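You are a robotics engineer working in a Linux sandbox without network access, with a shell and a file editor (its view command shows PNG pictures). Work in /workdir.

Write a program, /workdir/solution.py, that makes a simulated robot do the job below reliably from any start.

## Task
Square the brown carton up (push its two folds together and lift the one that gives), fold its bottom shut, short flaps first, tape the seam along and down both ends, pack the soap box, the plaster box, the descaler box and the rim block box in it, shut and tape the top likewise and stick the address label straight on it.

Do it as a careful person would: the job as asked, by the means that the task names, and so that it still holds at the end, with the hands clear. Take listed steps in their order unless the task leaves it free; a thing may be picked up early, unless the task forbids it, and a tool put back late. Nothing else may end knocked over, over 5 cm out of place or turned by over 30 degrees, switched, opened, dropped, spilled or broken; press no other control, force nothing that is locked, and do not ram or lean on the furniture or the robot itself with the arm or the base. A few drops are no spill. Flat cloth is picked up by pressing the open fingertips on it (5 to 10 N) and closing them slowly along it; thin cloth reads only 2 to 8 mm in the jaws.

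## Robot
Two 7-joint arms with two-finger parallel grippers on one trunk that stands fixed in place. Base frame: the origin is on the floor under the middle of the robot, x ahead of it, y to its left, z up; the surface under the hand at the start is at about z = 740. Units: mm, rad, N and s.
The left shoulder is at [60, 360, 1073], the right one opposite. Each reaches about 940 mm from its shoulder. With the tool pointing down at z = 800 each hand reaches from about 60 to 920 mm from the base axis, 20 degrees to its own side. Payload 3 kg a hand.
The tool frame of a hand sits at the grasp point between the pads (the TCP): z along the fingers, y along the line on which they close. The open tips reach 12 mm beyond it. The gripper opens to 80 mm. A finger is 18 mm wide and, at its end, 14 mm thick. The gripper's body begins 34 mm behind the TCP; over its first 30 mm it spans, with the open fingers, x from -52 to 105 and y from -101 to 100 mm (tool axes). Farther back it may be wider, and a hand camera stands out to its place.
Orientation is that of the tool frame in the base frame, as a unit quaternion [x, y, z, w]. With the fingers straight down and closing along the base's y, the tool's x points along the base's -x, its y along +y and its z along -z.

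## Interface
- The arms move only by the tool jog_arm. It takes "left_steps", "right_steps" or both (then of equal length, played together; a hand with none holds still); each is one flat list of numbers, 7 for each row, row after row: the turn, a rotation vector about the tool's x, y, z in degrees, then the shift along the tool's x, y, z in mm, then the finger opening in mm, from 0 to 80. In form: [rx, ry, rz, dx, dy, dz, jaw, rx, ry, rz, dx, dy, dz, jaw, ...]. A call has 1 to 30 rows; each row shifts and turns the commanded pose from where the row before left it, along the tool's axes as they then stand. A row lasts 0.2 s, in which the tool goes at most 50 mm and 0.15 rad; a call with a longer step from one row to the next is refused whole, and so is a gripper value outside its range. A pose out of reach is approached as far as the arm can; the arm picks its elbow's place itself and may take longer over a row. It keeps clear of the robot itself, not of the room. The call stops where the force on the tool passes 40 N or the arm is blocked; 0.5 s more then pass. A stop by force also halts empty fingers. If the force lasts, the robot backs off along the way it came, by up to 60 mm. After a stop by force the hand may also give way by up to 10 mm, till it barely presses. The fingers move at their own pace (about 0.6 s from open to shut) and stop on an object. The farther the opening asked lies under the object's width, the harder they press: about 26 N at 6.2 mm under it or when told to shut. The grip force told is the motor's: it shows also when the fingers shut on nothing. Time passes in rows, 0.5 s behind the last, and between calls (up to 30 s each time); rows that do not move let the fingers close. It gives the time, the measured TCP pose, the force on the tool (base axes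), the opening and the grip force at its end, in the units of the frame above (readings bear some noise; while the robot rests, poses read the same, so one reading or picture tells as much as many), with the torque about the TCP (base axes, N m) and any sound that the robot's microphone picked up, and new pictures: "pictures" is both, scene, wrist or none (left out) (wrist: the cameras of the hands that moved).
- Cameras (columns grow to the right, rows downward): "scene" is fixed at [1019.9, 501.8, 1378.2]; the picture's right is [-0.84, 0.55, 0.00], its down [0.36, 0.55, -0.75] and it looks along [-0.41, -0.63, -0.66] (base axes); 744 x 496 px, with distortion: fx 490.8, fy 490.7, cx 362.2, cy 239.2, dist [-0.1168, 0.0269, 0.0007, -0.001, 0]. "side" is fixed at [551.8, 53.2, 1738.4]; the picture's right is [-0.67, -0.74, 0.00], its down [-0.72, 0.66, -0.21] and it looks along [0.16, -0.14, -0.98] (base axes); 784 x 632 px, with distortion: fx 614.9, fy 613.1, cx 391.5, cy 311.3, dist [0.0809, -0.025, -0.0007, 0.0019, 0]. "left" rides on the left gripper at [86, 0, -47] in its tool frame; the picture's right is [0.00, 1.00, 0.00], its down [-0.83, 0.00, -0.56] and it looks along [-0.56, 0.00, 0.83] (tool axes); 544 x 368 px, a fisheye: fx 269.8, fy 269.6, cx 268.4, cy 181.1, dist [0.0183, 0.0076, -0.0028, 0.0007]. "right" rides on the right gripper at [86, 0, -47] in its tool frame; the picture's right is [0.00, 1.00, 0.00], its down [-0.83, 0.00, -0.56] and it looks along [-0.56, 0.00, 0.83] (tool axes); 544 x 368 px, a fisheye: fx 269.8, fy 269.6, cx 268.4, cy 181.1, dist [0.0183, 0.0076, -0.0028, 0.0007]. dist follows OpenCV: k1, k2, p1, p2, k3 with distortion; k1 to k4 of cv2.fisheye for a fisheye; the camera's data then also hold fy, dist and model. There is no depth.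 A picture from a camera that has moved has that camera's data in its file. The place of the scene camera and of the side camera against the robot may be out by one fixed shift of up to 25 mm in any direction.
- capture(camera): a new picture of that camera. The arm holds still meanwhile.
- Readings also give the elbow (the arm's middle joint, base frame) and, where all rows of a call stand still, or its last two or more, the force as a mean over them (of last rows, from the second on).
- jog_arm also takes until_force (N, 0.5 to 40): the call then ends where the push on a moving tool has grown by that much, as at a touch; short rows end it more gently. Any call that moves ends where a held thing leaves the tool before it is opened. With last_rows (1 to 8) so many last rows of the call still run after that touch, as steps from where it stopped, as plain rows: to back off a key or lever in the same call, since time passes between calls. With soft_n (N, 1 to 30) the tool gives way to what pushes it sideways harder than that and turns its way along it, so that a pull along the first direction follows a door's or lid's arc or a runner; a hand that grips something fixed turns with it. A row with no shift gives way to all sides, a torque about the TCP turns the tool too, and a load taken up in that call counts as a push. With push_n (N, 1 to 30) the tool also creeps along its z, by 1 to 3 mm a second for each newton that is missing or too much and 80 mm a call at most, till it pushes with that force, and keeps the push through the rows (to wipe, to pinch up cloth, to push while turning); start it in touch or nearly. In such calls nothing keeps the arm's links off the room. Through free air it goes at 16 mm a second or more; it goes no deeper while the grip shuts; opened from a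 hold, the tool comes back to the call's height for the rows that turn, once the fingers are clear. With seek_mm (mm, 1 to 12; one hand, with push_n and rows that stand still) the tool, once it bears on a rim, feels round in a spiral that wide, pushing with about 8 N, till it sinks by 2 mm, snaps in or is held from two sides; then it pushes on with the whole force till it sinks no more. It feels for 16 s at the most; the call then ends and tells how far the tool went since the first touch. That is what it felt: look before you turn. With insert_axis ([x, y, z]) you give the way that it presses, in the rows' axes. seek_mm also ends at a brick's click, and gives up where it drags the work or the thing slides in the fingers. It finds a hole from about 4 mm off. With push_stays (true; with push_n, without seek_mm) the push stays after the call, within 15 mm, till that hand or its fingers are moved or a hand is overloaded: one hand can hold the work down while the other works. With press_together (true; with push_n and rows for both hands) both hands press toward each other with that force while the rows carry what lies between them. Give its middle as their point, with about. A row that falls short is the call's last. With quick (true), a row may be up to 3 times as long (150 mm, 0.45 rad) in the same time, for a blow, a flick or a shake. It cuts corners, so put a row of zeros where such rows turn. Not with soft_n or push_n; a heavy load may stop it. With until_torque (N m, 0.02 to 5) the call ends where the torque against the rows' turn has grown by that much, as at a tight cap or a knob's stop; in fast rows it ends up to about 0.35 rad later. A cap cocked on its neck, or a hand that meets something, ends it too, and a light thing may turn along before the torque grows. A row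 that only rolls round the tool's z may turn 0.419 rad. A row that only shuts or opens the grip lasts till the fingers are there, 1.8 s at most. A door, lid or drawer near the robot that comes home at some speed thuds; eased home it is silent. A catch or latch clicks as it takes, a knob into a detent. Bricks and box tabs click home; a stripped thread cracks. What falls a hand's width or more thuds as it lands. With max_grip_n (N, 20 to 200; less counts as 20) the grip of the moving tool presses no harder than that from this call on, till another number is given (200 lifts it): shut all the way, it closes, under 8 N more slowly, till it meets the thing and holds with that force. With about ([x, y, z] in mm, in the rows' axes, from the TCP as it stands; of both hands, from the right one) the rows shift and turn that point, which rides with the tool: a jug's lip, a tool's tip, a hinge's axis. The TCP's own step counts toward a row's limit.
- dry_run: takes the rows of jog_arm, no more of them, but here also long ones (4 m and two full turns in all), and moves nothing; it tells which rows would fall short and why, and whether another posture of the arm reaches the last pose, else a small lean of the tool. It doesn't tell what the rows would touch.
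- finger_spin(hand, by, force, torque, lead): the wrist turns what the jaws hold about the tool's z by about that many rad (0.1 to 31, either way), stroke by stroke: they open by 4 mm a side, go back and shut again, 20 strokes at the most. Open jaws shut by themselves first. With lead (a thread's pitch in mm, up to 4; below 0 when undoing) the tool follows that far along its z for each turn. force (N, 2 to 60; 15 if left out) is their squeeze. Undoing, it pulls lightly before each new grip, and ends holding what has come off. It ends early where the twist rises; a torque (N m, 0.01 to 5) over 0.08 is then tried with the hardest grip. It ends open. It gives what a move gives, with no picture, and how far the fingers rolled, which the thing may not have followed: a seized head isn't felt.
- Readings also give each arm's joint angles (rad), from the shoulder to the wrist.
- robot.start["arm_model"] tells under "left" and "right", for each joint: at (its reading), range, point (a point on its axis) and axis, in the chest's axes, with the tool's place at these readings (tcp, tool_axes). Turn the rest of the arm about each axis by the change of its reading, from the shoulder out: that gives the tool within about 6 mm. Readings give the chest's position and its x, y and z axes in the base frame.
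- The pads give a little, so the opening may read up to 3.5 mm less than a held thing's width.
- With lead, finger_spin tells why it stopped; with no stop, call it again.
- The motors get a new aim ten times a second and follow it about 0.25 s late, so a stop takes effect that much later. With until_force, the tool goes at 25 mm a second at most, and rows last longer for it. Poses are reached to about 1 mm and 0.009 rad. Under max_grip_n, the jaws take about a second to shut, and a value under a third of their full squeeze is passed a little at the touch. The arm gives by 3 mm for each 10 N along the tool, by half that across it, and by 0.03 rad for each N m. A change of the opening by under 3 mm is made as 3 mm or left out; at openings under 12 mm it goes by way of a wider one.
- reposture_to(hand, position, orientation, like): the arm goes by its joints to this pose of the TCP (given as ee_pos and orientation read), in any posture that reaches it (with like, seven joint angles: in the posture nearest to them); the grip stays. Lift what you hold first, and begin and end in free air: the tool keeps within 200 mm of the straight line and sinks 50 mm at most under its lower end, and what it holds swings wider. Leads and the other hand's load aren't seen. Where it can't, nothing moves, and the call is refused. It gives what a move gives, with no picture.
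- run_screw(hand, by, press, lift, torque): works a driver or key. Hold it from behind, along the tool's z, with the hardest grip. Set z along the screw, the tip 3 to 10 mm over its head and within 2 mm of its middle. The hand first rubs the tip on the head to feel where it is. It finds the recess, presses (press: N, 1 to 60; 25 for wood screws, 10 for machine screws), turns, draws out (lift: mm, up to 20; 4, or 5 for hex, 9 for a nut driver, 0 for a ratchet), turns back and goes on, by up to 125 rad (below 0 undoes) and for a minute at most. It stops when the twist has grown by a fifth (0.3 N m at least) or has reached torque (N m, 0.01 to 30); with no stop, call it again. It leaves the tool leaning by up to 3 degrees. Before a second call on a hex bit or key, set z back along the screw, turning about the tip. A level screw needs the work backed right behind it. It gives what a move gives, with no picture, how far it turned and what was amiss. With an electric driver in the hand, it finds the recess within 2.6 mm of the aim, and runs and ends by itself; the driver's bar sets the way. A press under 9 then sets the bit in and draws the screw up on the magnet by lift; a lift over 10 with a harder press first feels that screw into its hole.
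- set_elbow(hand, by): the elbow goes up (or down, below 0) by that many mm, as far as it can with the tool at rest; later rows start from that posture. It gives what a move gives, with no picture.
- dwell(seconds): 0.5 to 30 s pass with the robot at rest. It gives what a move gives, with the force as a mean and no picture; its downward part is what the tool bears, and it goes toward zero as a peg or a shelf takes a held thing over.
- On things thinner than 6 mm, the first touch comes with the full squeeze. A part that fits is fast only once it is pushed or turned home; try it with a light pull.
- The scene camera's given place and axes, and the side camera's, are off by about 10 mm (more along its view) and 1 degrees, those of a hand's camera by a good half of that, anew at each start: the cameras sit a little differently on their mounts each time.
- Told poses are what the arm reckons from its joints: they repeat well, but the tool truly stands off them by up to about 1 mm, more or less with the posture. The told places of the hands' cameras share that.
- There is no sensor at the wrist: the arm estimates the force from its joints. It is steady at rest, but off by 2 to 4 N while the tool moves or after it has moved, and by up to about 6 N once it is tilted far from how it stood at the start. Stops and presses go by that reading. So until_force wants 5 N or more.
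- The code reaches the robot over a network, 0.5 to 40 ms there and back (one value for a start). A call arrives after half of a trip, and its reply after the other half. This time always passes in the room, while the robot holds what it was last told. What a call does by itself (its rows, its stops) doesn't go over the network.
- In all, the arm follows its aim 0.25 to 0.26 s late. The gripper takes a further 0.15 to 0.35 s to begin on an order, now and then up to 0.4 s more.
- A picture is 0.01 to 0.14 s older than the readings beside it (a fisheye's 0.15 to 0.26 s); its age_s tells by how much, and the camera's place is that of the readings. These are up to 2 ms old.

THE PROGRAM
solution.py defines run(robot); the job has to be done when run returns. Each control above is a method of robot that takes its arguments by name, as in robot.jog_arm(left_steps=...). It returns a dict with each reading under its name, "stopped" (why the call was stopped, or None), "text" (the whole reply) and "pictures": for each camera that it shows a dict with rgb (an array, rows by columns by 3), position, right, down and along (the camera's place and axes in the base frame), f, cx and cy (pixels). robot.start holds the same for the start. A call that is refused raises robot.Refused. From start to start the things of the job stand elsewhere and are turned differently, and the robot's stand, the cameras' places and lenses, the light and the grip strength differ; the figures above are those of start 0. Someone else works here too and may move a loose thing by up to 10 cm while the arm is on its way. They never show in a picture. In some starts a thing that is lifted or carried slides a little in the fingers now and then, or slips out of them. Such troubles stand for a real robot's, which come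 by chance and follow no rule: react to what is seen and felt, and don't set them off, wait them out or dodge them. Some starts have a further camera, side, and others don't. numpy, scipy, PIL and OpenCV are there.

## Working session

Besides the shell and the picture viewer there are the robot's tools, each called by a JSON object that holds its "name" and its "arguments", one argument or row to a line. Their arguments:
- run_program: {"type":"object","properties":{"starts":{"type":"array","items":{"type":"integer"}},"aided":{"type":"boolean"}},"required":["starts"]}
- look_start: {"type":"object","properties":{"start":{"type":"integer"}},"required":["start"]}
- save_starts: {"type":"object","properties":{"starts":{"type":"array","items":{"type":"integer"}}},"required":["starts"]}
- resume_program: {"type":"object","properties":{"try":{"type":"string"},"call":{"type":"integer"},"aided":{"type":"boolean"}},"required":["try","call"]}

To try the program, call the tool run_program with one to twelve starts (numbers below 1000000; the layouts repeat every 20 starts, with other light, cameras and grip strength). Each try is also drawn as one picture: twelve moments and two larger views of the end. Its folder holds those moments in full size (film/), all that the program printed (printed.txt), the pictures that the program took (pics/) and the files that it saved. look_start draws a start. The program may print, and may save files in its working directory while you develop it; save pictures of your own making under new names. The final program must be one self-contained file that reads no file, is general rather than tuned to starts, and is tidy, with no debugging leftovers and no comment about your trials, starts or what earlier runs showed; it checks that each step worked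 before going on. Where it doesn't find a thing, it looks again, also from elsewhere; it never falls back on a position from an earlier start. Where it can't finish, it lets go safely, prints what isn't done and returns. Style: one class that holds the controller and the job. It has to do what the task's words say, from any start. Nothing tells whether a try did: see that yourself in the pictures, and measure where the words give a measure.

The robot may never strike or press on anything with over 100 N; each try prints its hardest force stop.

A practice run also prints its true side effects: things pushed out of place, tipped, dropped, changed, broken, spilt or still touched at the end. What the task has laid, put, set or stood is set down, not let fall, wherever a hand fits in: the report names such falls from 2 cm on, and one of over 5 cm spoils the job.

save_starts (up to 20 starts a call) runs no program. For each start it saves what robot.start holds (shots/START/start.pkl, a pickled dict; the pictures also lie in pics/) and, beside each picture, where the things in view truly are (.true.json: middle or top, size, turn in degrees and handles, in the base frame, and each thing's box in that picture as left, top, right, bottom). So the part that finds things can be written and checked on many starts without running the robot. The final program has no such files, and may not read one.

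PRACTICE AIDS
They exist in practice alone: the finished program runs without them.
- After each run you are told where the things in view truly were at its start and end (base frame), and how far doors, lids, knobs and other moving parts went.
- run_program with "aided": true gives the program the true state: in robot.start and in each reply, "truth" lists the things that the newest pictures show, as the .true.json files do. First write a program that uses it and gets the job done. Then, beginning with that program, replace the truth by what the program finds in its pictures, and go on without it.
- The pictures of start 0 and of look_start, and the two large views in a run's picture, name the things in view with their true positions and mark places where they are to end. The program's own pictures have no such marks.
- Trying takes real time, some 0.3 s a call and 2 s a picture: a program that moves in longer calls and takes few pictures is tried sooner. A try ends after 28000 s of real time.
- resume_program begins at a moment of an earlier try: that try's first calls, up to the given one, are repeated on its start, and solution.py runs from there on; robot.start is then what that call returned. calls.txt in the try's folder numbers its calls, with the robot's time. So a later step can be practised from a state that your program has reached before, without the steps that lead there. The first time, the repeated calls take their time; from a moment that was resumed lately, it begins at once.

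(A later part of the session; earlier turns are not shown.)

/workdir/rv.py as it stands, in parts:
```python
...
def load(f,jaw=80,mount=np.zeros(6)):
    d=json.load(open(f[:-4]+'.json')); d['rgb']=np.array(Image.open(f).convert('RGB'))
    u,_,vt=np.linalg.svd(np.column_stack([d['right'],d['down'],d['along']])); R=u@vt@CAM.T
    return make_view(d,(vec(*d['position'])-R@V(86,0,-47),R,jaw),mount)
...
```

```bash
cd /workdir; ls runs/125_start400 runs/125_start400/film; cat rv.py seqp.py | head -60
```

```text
runs/125_start400:
calls.txt
film
film.png
pics
printed.txt
solution.py

runs/125_start400/film:
00_0s.png
01_35s.png
02_87s.png
03_131s.png
04_191s.png
05_302s.png
06_417s.png
07_653s.png
08_772s.png
09_904s.png
10_1124s.png
11_1285s.png
# views from the saved pictures of a run
from k1 import *
import json,glob,os
from PIL import Image
CAM=np.column_stack([(0,1,0),unit(V(-0.83,0,-0.56)),unit(V(-0.56,0,0.83))])
def load(f,jaw=80,mount=np.zeros(6)):
    d=json.load(open(f[:-4]+'.json')); d['rgb']=np.array(Image.open(f).convert('RGB'))
    u,_,vt=np.linalg.svd(np.column_stack([d['right'],d['down'],d['along']])); R=u@vt@CAM.T
    return make_view(d,(vec(*d['position'])-R@V(86,0,-47),R,jaw),mount)
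def calib(run):
    p=f'/workdir/runs/{run}/calib.pkl'
    if not os.path.exists(p):
        M,G={},{}
        for h in HANDS:
            fs=[f for f in sorted(glob.glob(f'/workdir/runs/{run}/pics/*_{h}.png')) if not os.path.basename(f).startswith('000')][:6]
            vs=[load(f) for f in fs]; M[h],n=find_mount(vs); G[h]=table_colour(vs,740)
        pickle.dump((M,G),open(p,'wb'))
    return pickle.load(open(p,'rb'))
def view(run,name,jaw=80):
    M,G=calib(run); h=name.split('_')[1]; v=load(f'/workdir/runs/{run}/pics/{name}.png',jaw,M[h]); develop(v,G[h]); return v
def draw(v,parts,out=None):
    im=v.rgb.copy(); _,px,n,sd=visible_edges(parts,v)
    for a,s in zip(px,sd): im[int(a[1]+.5),int(a[0]+.5)]=(255,0,0) if s else (0,255,255)
    if out: Image.fromarray(im).save(out)
    return im
import sys,glob,json,os
# list the pictures of a run with camera positions (to find steps in a final run)
r=sys.argv[1]; lo,hi=int(sys.argv[2]),int(sys.argv[3])
for f in sorted(glob.glob(f'/workdir/runs/{r}/pics/*.json')):
    n=int(os.path.basename(f)[:3])
    if lo<=n<=hi:
        d=json.load(open(f)); print(os.path.basename(f)[:5]+':%d,%d,%d'%tuple(d['position']),end=' ')
```

View /workdir/runs/125_start400/film.png

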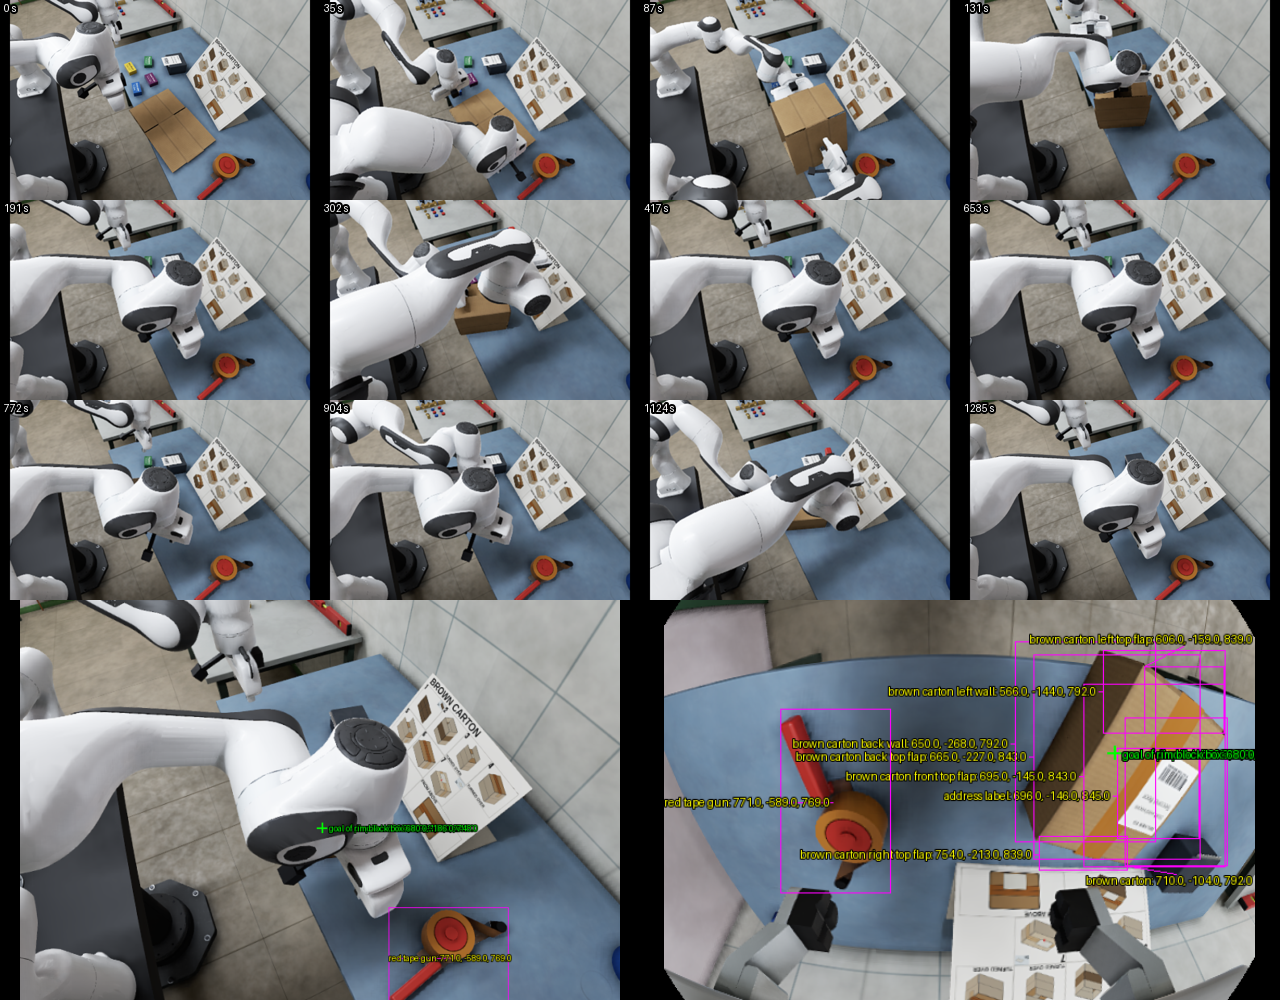

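View /workdir/runs/125_start405/film.png

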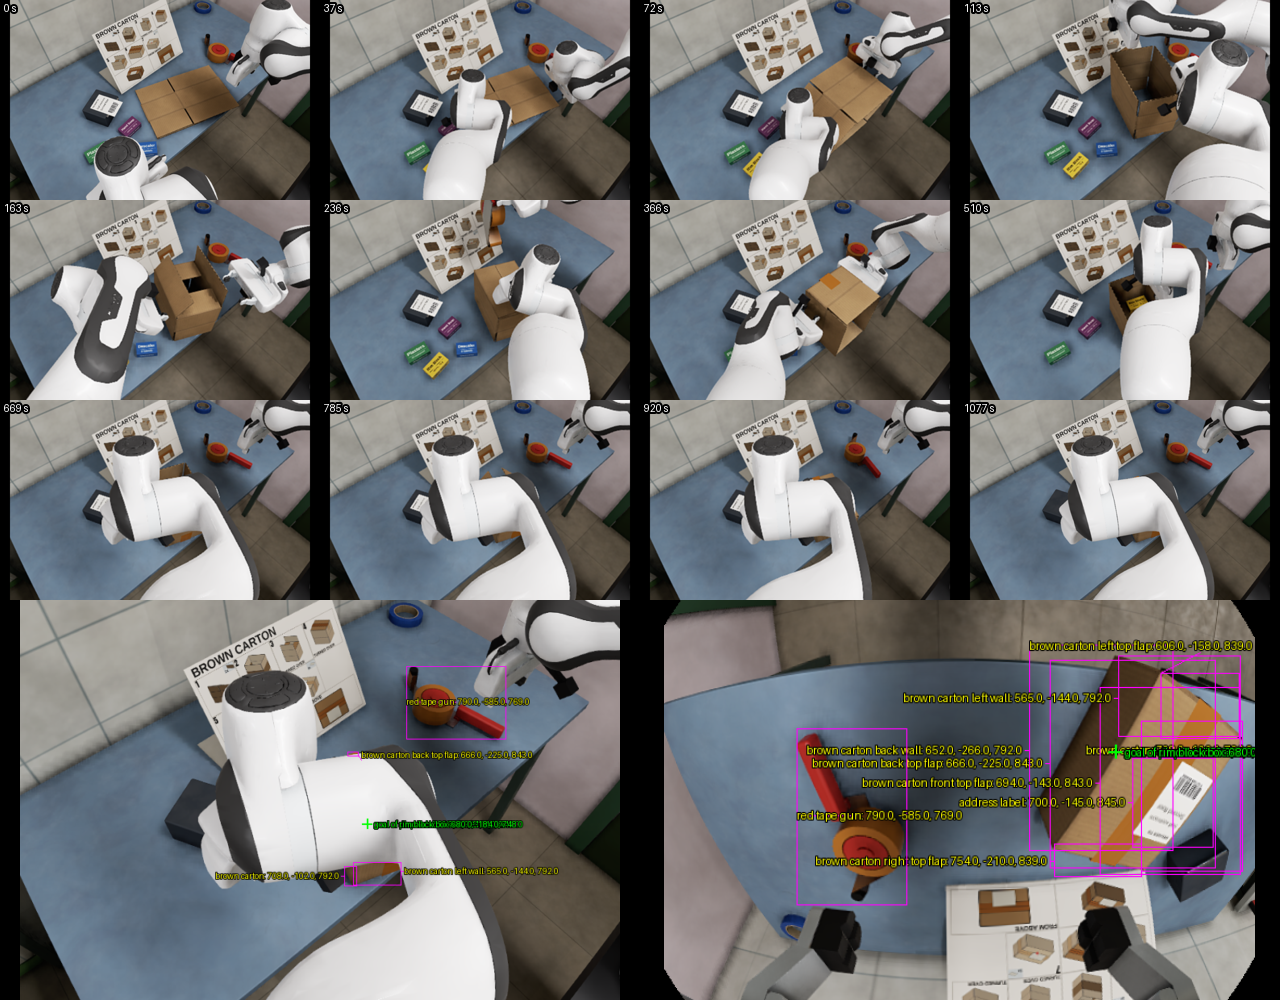

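```bash
cd /workdir; python3 seqp.py 125_start401 0 999; echo; cat > vf.py <<'E'
# montage of the tape and label close-ups of final runs: vf.py out.png RUN...
import sys,glob,json,os,numpy as np
from PIL import Image,ImageDraw
rows=[]
for r in sys.argv[2:]:
    fs=sorted(glob.glob(f'/workdir/runs/{r}/pics/*.json')); P=[(f,json.load(open(f))) for f in fs]
    P=[(f,d) for f,d in P if f.endswith(('left.json','right.json'))]
    idx=[i for i,(f,d) in enumerate(P) if f.endswith('right.json') and d['position'][0]>840 and d['position'][1]>-400 and i>14 and P[i-1][0].endswith('left.json') and P[i-1][1]['position'][0]<560]
    lo=[i for i in idx if P[i][1]['position'][2]>1000]; hi=[i for i in idx if P[i][1]['position'][2]<=1000]
    print(r,[(os.path.basename(P[i][0])[:3],int(P[i][1]['position'][2])) for i in idx])
    pick=[]
    for g in (lo,hi): pick+=[P[g[-1]-1][0],P[g[-1]][0]] if g else [None,None]
    pick.append([f for f,d in P if f.endswith('left.json')][-1])
    row=Image.new('RGB',(5*320,216))
    for k,f in enumerate(pick):
        if f: row.paste(Image.open(f[:-5]+'.png').convert('RGB').resize((320,216),Image.LANCZOS),(k*320,0))
    ImageDraw.Draw(row).text((4,4),r,fill=(255,255,0)); rows.append(np.array(row))
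Image.fromarray(np.vstack(rows)).save(sys.argv[1])
E
python3 vf.py /tmp/a.png 125_start40{0,1,2,3}; python3 vf.py /tmp/b.png 125_start40{4,5,6,7}
```

```text
000_l:468,192,1093 000_r:400,-322,1034 000_s:528,-767,1447 000_s:535,-72,1733 003_l:474,118,1047 003_r:472,-399,1046 006_l:593,326,1034 006_r:611,-130,1033 008_l:646,129,1092 008_r:643,-399,1092 011_l:584,-45,1028 011_r:589,-631,1026 013_l:542,99,912 013_r:561,-399,911 016_l:525,147,1003 016_r:543,-466,1001 020_r:585,-289,1105 022_r:600,-120,1072 027_l:564,-31,861 027_r:740,-596,875 037_r:584,-289,1106 039_r:600,-120,1074 043_l:661,52,847 043_r:660,-566,862 051_l:662,43,794 051_r:659,-542,868 069_l:665,104,1094 069_r:590,-363,1132 072_l:516,-53,1085 072_r:826,-288,1084 077_l:524,-60,1085 077_r:818,-284,1084 081_l:666,131,1001 081_r:704,-123,1196 085_l:666,131,1001 085_r:699,-127,1021 097_l:663,108,1038 097_r:500,-247,1133 110_l:499,60,1174 110_r:497,-392,1172 123_l:499,60,1174 123_r:497,-391,1172 127_r:526,-452,1070 129_r:585,-586,1051 131_r:648,-625,863 142_l:489,-120,1081 144_l:529,-134,1093 150_l:527,-138,966 208_l:450,-100,1050 212_r:865,-359,1035 231_l:498,59,1090 231_r:497,-392,1089 235_l:618,109,1056 237_l:623,255,1056 243_l:641,269,874 250_r:497,-461,1087 259_l:653,-86,1017 259_r:497,-461,1087 265_l:654,-83,1018 265_r:497,-461,1087 269_l:619,108,1058 271_l:624,254,1057 276_l:677,115,876 284_r:497,-461,1086 292_l:663,-81,1017 292_r:497,-461,1087 296_l:620,107,1057 298_l:625,253,1057 307_l:619,109,1056 309_l:623,255,1055 315_l:772,270,867 322_r:497,-461,1087 331_l:664,-78,1017 331_r:497,-461,1087 334_l:619,109,1057 336_l:623,254,1056 338_l:541,98,1080 340_l:673,-19,1063 350_l:619,108,1056 352_l:624,255,1057 357_l:784,107,872 365_r:497,-461,1087 372_l:665,-76,1017 372_r:497,-461,1087 381_l:498,60,1091 381_r:497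,-392,1088 393_l:499,60,1090 393_r:496,-390,1089 397_l:645,100,1010 397_r:583,-370,1048 399_l:499,-60,1000 399_r:815,-293,1000 403_l:510,-67,1001 403_r:804,-288,1000 406_l:642,125,915 406_r:693,-124,1111 410_l:641,125,915 410_r:692,-128,937 419_l:647,108,952 419_r:497,-249,1049 431_l:499,59,1091 431_r:497,-391,1088 434_r:525,-452,1071 436_r:585,-586,1051 438_r:651,-625,863 447_l:482,-119,998 450_l:522,-131,1010 455_l:522,-130,882 511_l:447,-91,965 514_r:854,-356,950 518_l:619,109,1056 520_l:623,255,1056 522_l:808,214,887 527_l:794,217,1027 544_l:659,-37,994 
125_start400 [('263', 1036), ('367', 1036), ('658', 951)]
125_start401 [('212', 1035), ('514', 950)]
125_start402 [('204', 1037), ('530', 952)]
125_start403 [('201', 1037), ('501', 952)]
125_start404 [('198', 1036), ('471', 951)]
125_start405 [('207', 1036), ('496', 951)]
125_start406 [('219', 1037), ('528', 953)]
125_start407 [('206', 1037), ('498', 952)]
```

View /tmp/a.png

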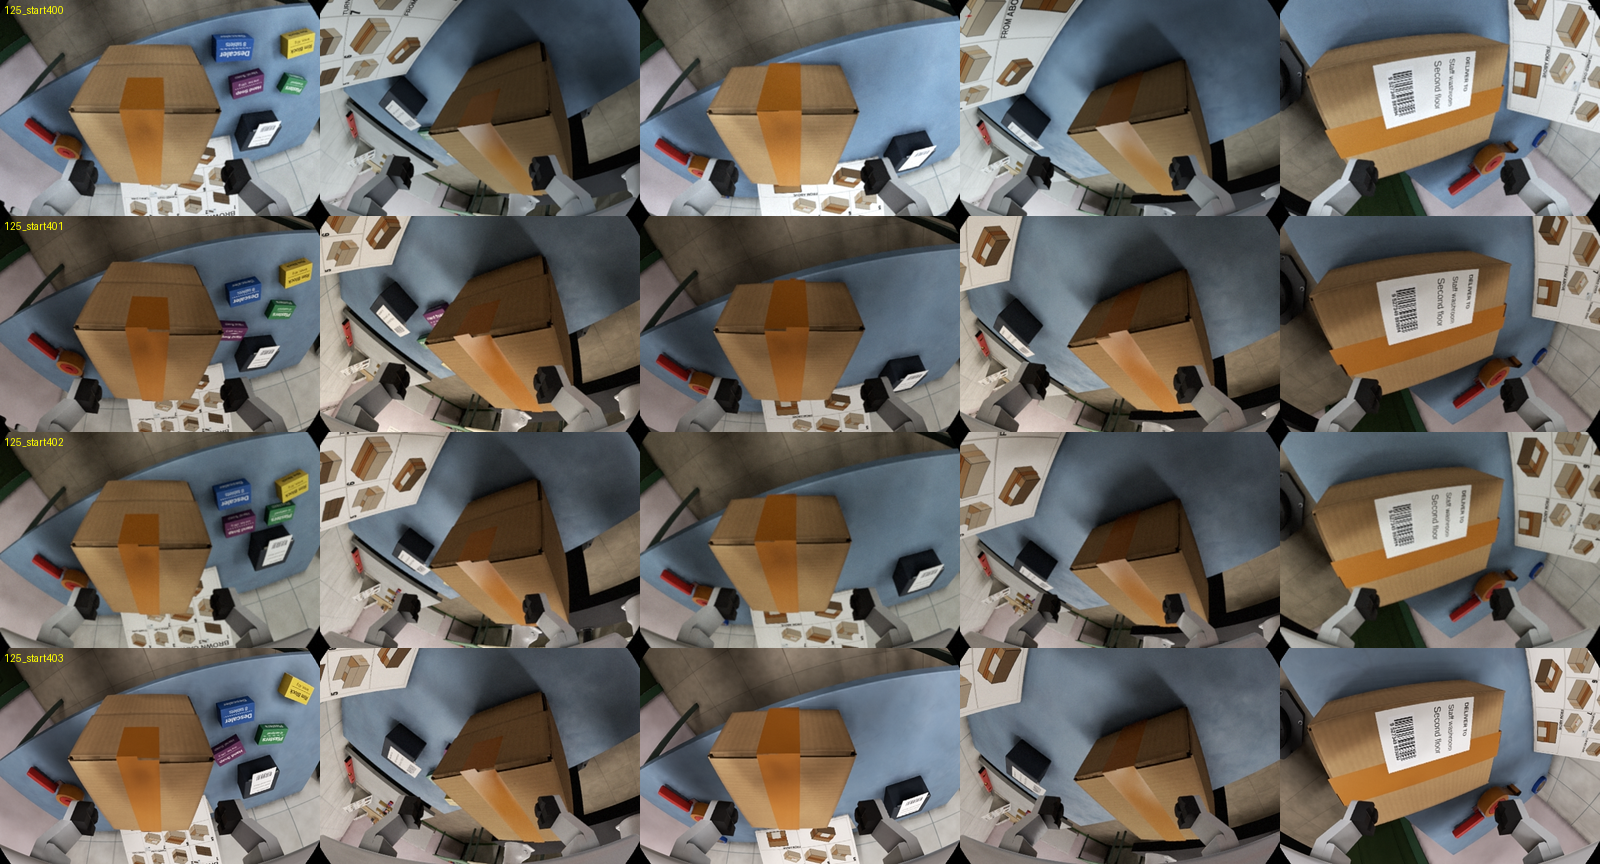

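View /tmp/b.png

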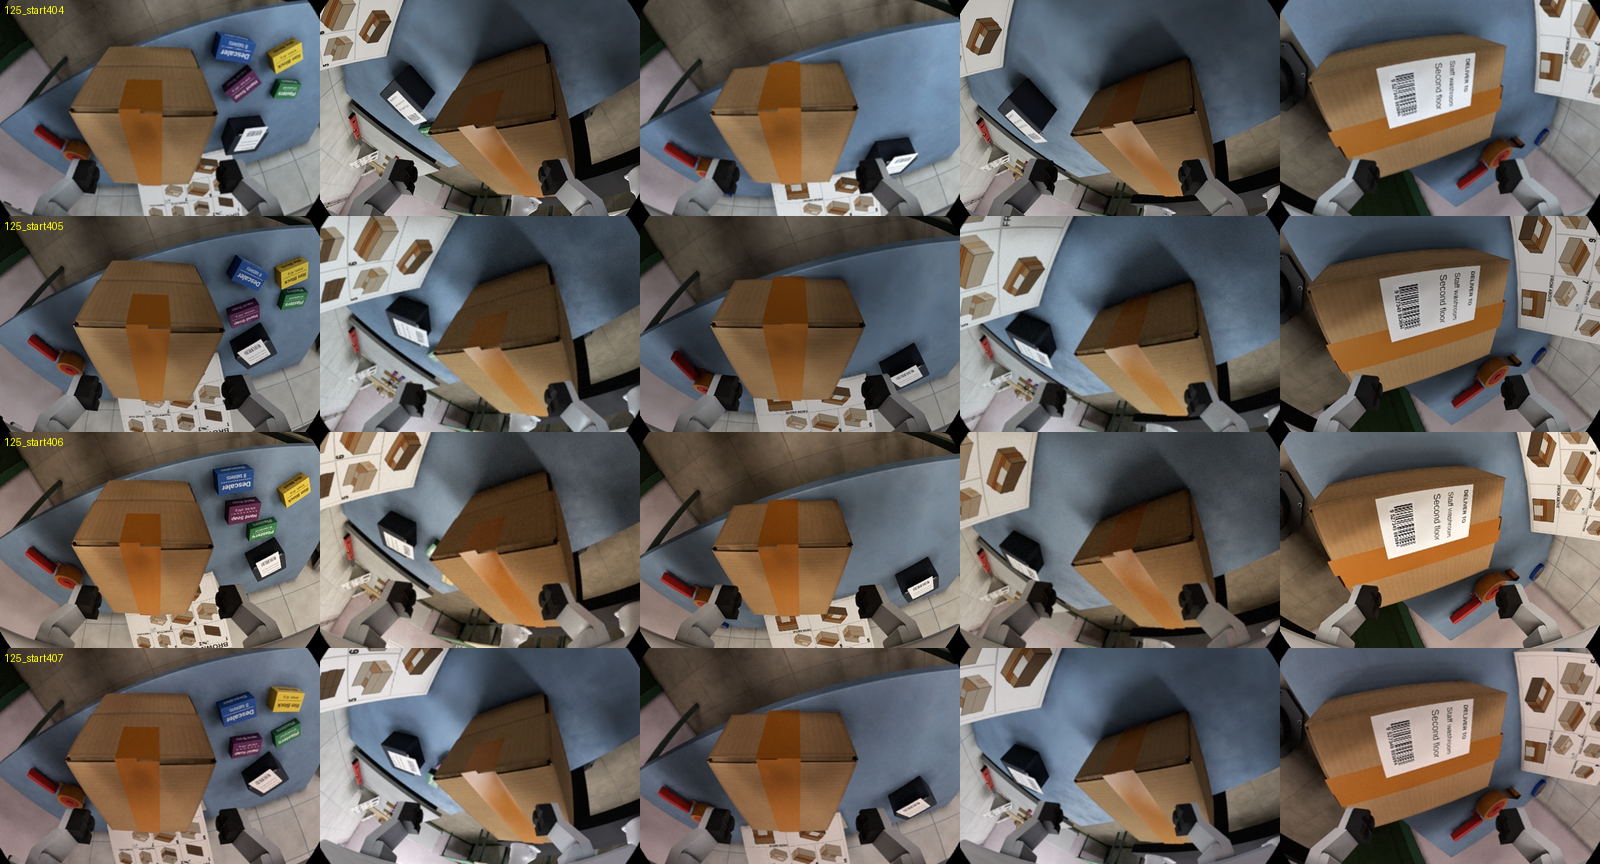

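```bash
cd /workdir; python3 seqp.py 125_start400 120 380; echo; python3 - <<'E'
from PIL import Image
import glob
fs=sorted(glob.glob('runs/125_start400/pics/2[56]*_*.png')); print(fs)
fs=[f for f in fs if 'scene' not in f and 'side' not in f][-2:]
im=Image.new('RGB',(1632,552))
for k,f in enumerate(fs): im.paste(Image.open(f).convert('RGB').resize((816,552),Image.LANCZOS),(816*k,0))
im.save('/tmp/a.png')
E
sed -n 1,3p runs/125_start400/calls.txt | cut -c1-300
```

```text
124_l:499,61,1174 124_r:498,-390,1174 128_r:528,-454,1071 130_r:588,-585,1052 132_r:648,-627,864 143_l:488,-115,1081 145_l:528,-129,1094 150_l:524,-136,976 260_l:455,-85,1050 263_r:848,-378,1036 272_l:499,60,1174 272_r:498,-390,1174 284_l:499,61,1174 284_r:498,-390,1174 287_r:527,-454,1071 289_r:588,-585,1052 291_r:632,-629,865 301_l:488,-116,1082 303_l:528,-130,1093 309_l:530,-124,965 364_l:460,-71,1049 367_r:858,-353,1036 
['runs/125_start400/pics/260_left.png', 'runs/125_start400/pics/263_right.png']
1 2.0 s jog_arm
2 2.9 s jog_arm
3 3.6 s jog_arm
```

{"name": "run_program", "arguments": {
  "starts": [408,409,420,421,422,423,424,425,426,427]
}}

```text
start 408: the program ran to its end; ended at 1043 s after 482 calls; force stops 0; side effects: none; picture: runs/126_start408/film.png
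truly, at the start (base frame, mm): brown carton middle [760.0, -165.0, 742.0], turned -90.0 degrees; soap box middle [770.0, 40.0, 755.0], turned -87.0 degrees; brown carton inside top [715.0, -165.0, 828.0], turned -90.0 degrees; plaster box middle [770.0, 165.0, 753.0], turned -94.0 degrees; descaler box middle [675.0, 40.0, 757.0], turned -92.0 degrees; rim block box middle [675.0, 165.0, 756.0], turned -85.0 degrees; address label middle [895.0, 70.0, 815.0], turned -90.0 degrees; brown carton front bottom flap middle [666.0, -165.0, 742.0], turned to 0.0 degrees (shut 90.0, open 0.0); brown carton left bottom flap middle [670.0, -130.0, 749.0], turned to 0.0 degrees (shut 90.0, open 0.0); brown carton back bottom flap middle [666.0, -335.0, 752.0], turned to 0.0 degrees (shut 90.0, open 0.0); brown carton right bottom flap middle [670.0, -370.0, 745.0], turned to -0.0 degrees (shut 90.0, open 0.0); brown carton left wall middle [760.0, -130.0, 749.0], turned to 2.0 degrees (shut 90.0, open 0.0); brown carton back wall middle [760.0, -335.0, 752.0], turned to 178.0 degrees (shut 90.0, open 0.0); brown carton right wall middle [760.0, -370.0, 745.0], turned to 2.0 degrees (shut 90.0, open 0.0); label feeder middle [921.0, 70.0, 777.0], turned -90.0 degrees
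truly, at the end (base frame, mm): brown carton middle [704.0, -100.0, 792.0], turned -20.0 degrees; soap box middle [669.0, -207.0, 818.0], turned -109.0 degrees; brown carton inside top [675.0, -181.0, 748.0], turned -20.0 degrees; plaster box middle [671.0, -208.0, 790.0], turned -109.0 degrees; descaler box middle [667.0, -207.0, 760.0], turned -109.0 degrees; rim block box middle [754.0, -238.0, 763.0], turned -109.0 degrees; address label middle [696.0, -141.0, 845.0], turned -109.0 degrees; brown carton back top flap middle [667.0, -225.0, 843.0], turned to 90.2 degrees (shut 90.0, open 0.0); brown carton back wall middle [652.0, -265.0, 792.0], turned to 92.2 degrees (shut 90.0, open 0.0); brown carton front top flap middle [690.0, -140.0, 843.0], turned to 90.2 degrees (shut 90.0, open 0.0); brown carton left top flap middle [605.0, -155.0, 839.0], turned to 90.0 degrees (shut 90.0, open 0.0); brown carton right top flap middle [752.0, -210.0, 839.0], turned to 90.0 degrees (shut 90.0, open 0.0); brown carton left wall middle [563.0, -142.0, 792.0], turned to 87.8 degrees (shut 90.0, open 0.0); brown carton back bottom flap middle [667.0, -225.0, 742.0], turned to 90.0 degrees (shut 90.0, open 0.0); brown carton right wall middle [793.0, -223.0, 792.0], turned to 87.8 degrees (shut 90.0, open 0.0); red tape gun middle [787.0, -582.0, 769.0], turned 10.0 degrees
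truly, parts that move: brown carton front bottom flap turns from 90 (shut) to 0 (open) degrees: 0 at the start, -0.7 to 90.3 on the way, 90 at the end; brown carton left bottom flap turns from 90 (shut) to 0 (open) degrees: 0 at the start, 0 to 127.4 on the way, 89.7 at the end; brown carton back bottom flap turns from 90 (shut) to 0 (open) degrees: 0 at the start, -1.5 to 90.3 on the way, 90 at the end; brown carton right bottom flap turns from 90 (shut) to 0 (open) degrees: -0 at the start, -0.1 to 137.6 on the way, 89.7 at the end; brown carton left wall turns from 90 (shut) to 0 (open) degrees: 2 at the start, 2 to 126.6 on the way, 87.8 at the end; brown carton back wall turns from 90 (shut) to 0 (open) degrees: 178 at the start, 53.4 to 178 on the way, 92.2 at the end; brown carton right wall turns from 90 (shut) to 0 (open) degrees: 2 at the start, 2 to 126.6 on the way, 87.8 at the end; brown carton right top flap turns from 90 (shut) to 0 (open) degrees: -0 at the start, -0 to 133.2 on the way, 90 at the end
The job is done.

start 409: the program ran to its end; ended at 1058 s after 488 calls; force stops 0; side effects: none; picture: runs/126_start409/film.png
truly, at the start (base frame, mm): brown carton middle [760.0, -165.0, 742.0], turned -90.0 degrees; soap box middle [770.0, 40.0, 755.0], turned -87.0 degrees; brown carton inside top [715.0, -165.0, 828.0], turned -90.0 degrees; plaster box middle [770.0, 165.0, 753.0], turned -94.0 degrees; descaler box middle [675.0, 40.0, 757.0], turned -92.0 degrees; rim block box middle [675.0, 165.0, 756.0], turned -85.0 degrees; address label middle [895.0, 70.0, 815.0], turned -90.0 degrees; brown carton back bottom flap middle [666.0, -335.0, 752.0], turned to 0.0 degrees (shut 90.0, open 0.0); brown carton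 front bottom flap middle [666.0, -165.0, 742.0], turned to 0.0 degrees (shut 90.0, open 0.0); brown carton left bottom flap middle [670.0, -130.0, 749.0], turned to 0.0 degrees (shut 90.0, open 0.0); brown carton back wall middle [760.0, -335.0, 752.0], turned to 178.0 degrees (shut 90.0, open 0.0); brown carton left wall middle [760.0, -130.0, 749.0], turned to 2.0 degrees (shut 90.0, open 0.0); brown carton back top flap middle [854.0, -335.0, 752.0], turned to 0.0 degrees (shut 90.0, open 0.0); brown carton front top flap middle [854.0, -165.0, 742.0], turned to 0.0 degrees (shut 90.0, open 0.0); brown carton left top flap middle [850.0, -130.0, 749.0], turned to 0.0 degrees (shut 90.0, open 0.0)
truly, at the end (base frame, mm): brown carton middle [708.0, -101.0, 792.0], turned -20.0 degrees; soap box middle [668.0, -208.0, 818.0], turned -110.0 degrees; brown carton inside top [678.0, -183.0, 748.0], turned -20.0 degrees; plaster box middle [668.0, -208.0, 790.0], turned -110.0 degrees; descaler box middle [667.0, -208.0, 760.0], turned -110.0 degrees; rim block box middle [745.0, -238.0, 763.0], turned -111.0 degrees; address label middle [696.0, -143.0, 845.0], turned -110.0 degrees; brown carton back top flap middle [665.0, -224.0, 843.0], turned to 90.2 degrees (shut 90.0, open 0.0); brown carton back wall middle [651.0, -265.0, 792.0], turned to 90.8 degrees (shut 90.0, open 0.0); brown carton left top flap middle [606.0, -156.0, 839.0], turned to 90.0 degrees (shut 90.0, open 0.0); brown carton front top flap middle [693.0, -142.0, 843.0], turned to 90.2 degrees (shut 90.0, open 0.0); brown carton right top flap middle [753.0, -210.0, 839.0], turned to 90.0 degrees (shut 90.0, open 0.0); brown carton left wall middle [565.0, -142.0, 792.0], turned to 89.2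 degrees (shut 90.0, open 0.0); brown carton back bottom flap middle [665.0, -224.0, 742.0], turned to 90.0 degrees (shut 90.0, open 0.0); brown carton right wall middle [794.0, -225.0, 792.0], turned to 89.2 degrees (shut 90.0, open 0.0); red tape gun middle [785.0, -587.0, 769.0], turned 9.0 degrees
truly, parts that move: brown carton back bottom flap turns from 90 (shut) to 0 (open) degrees: 0 at the start, -0.2 to 90.3 on the way, 90 at the end; brown carton front bottom flap turns from 90 (shut) to 0 (open) degrees: 0 at the start, 0 to 90.3 on the way, 90 at the end; brown carton left bottom flap turns from 90 (shut) to 0 (open) degrees: 0 at the start, 0 to 128 on the way, 89.7 at the end; brown carton back wall turns from 90 (shut) to 0 (open) degrees: 178 at the start, 53 to 178 on the way, 90.8 at the end; brown carton left wall turns from 90 (shut) to 0 (open) degrees: 2 at the start, 2 to 127 on the way, 89.2 at the end; brown carton back top flap turns from 90 (shut) to 0 (open) degrees: 0 at the start, -1.3 to 90.3 on the way, 90.2 at the end; brown carton front top flap turns from 90 (shut) to 0 (open) degrees: 0 at the start, -0.5 to 90.3 on the way, 90.2 at the end; brown carton left top flap turns from 90 (shut) to 0 (open) degrees: 0 at the start, 0 to 135.3 on the way, 90 at the end
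The job is done.

start 420: the program ran to its end; ended at 1327 s after 651 calls; force stops 0; side effects: none; picture: runs/126_start420/film.png
truly, at the start (base frame, mm): brown carton middle [680.0, -180.0, 742.0], turned -81.0 degrees; soap box middle [728.0, 57.0, 755.0], turned -89.0 degrees; brown carton inside top [636.0, -187.0, 828.0], turned -81.0 degrees; plaster box middle [777.0, 214.0, 753.0], turned -114.0 degrees; descaler box middle [619.0, 26.0, 757.0], turned -101.0 degrees; rim block box middle [644.0, 204.0, 756.0], turned -86.0 degrees; address label middle [892.0, 103.0, 815.0], turned -102.0 degrees; brown carton front bottom flap middle [588.0, -195.0, 742.0], turned to 0.0 degrees (shut 90.0, open 0.0); brown carton left bottom flap middle [586.0, -160.0, 749.0], turned to 0.0 degrees (shut 90.0, open 0.0); brown carton back bottom flap middle [614.0, -363.0, 752.0], turned to 0.0 degrees (shut 90.0, open 0.0); brown carton left wall middle [675.0, -146.0, 749.0], turned to 2.0 degrees (shut 90.0, open 0.0); brown carton back wall middle [707.0, -348.0, 752.0], turned to 178.0 degrees (shut 90.0, open 0.0); brown carton right bottom flap middle [624.0, -397.0, 745.0], turned to -0.0 degrees (shut 90.0, open 0.0); brown carton right wall middle [713.0, -383.0, 745.0], turned to 2.0 degrees (shut 90.0, open 0.0); brown carton left top flap middle [763.0, -131.0, 749.0], turned to 0.0 degrees (shut 90.0, open 0.0); brown carton front top flap middle [773.0, -166.0, 742.0], turned to 0.0 degrees (shut 90.0, open 0.0)
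truly, at the end (base frame, mm): brown carton middle [702.0, -98.0, 792.0], turned -19.0 degrees; soap box middle [667.0, -208.0, 818.0], turned -108.0 degrees; brown carton inside top [674.0, -180.0, 748.0], turned -19.0 degrees; plaster box middle [668.0, -211.0, 790.0], turned -108.0 degrees; descaler box middle [666.0, -210.0, 760.0], turned -108.0 degrees; rim block box middle [747.0, -235.0, 763.0], turned -109.0 degrees; address label middle [690.0, -137.0, 845.0], turned -108.0 degrees; brown carton back top flap middle [665.0, -224.0, 843.0], turned to 90.2 degrees (shut 90.0, open 0.0); brown carton back wall middle [651.0, -265.0, 792.0], turned to 92.2 degrees (shut 90.0, open 0.0); brown carton front top flap middle [688.0, -139.0, 843.0], turned to 90.2 degrees (shut 90.0, open 0.0); brown carton left top flap middle [603.0, -155.0, 839.0], turned to 90.0 degrees (shut 90.0, open 0.0); brown carton right top flap middle [751.0, -208.0, 839.0], turned to 90.0 degrees (shut 90.0, open 0.0); brown carton left wall middle [561.0, -142.0, 792.0], turned to 87.8 degrees (shut 90.0, open 0.0); brown carton back bottom flap middle [665.0, -224.0, 742.0], turned to 90.0 degrees (shut 90.0, open 0.0); brown carton right wall middle [792.0, -221.0, 792.0], turned to 87.8 degrees (shut 90.0, open 0.0); red tape gun middle [770.0, -591.0, 769.0], turned 10.0 degrees
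truly, parts that move: brown carton front bottom flap turns from 90 (shut) to 0 (open) degrees: 0 at the start, -1.5 to 90.3 on the way, 90 at the end; brown carton left bottom flap turns from 90 (shut) to 0 (open) degrees: 0 at the start, 0 to 127.8 on the way, 89.7 at the end; brown carton back bottom flap turns from 90 (shut) to 0 (open) degrees: 0 at the start, -2.1 to 90.3 on the way, 90 at the end; brown carton left wall turns from 90 (shut) to 0 (open) degrees: 2 at the start, 2 to 126.1 on the way, 87.8 at the end; brown carton back wall turns from 90 (shut) to 0 (open) degrees: 178 at the start, 53.9 to 178 on the way, 92.2 at the end; brown carton right bottom flap turns from 90 (shut) to 0 (open) degrees: -0 at the start, -0 to 134.6 on the way, 89.7 at the end; brown carton right wall turns from 90 (shut) to 0 (open) degrees: 2 at the start, 2 to 126.1 on the way, 87.8 at the end; brown carton left top flap turns from 90 (shut) to 0 (open) degrees: 0 at the start, 0 to 134.3 on the way, 90 at the end
Trouble: the tape does not cover the seam and both ends
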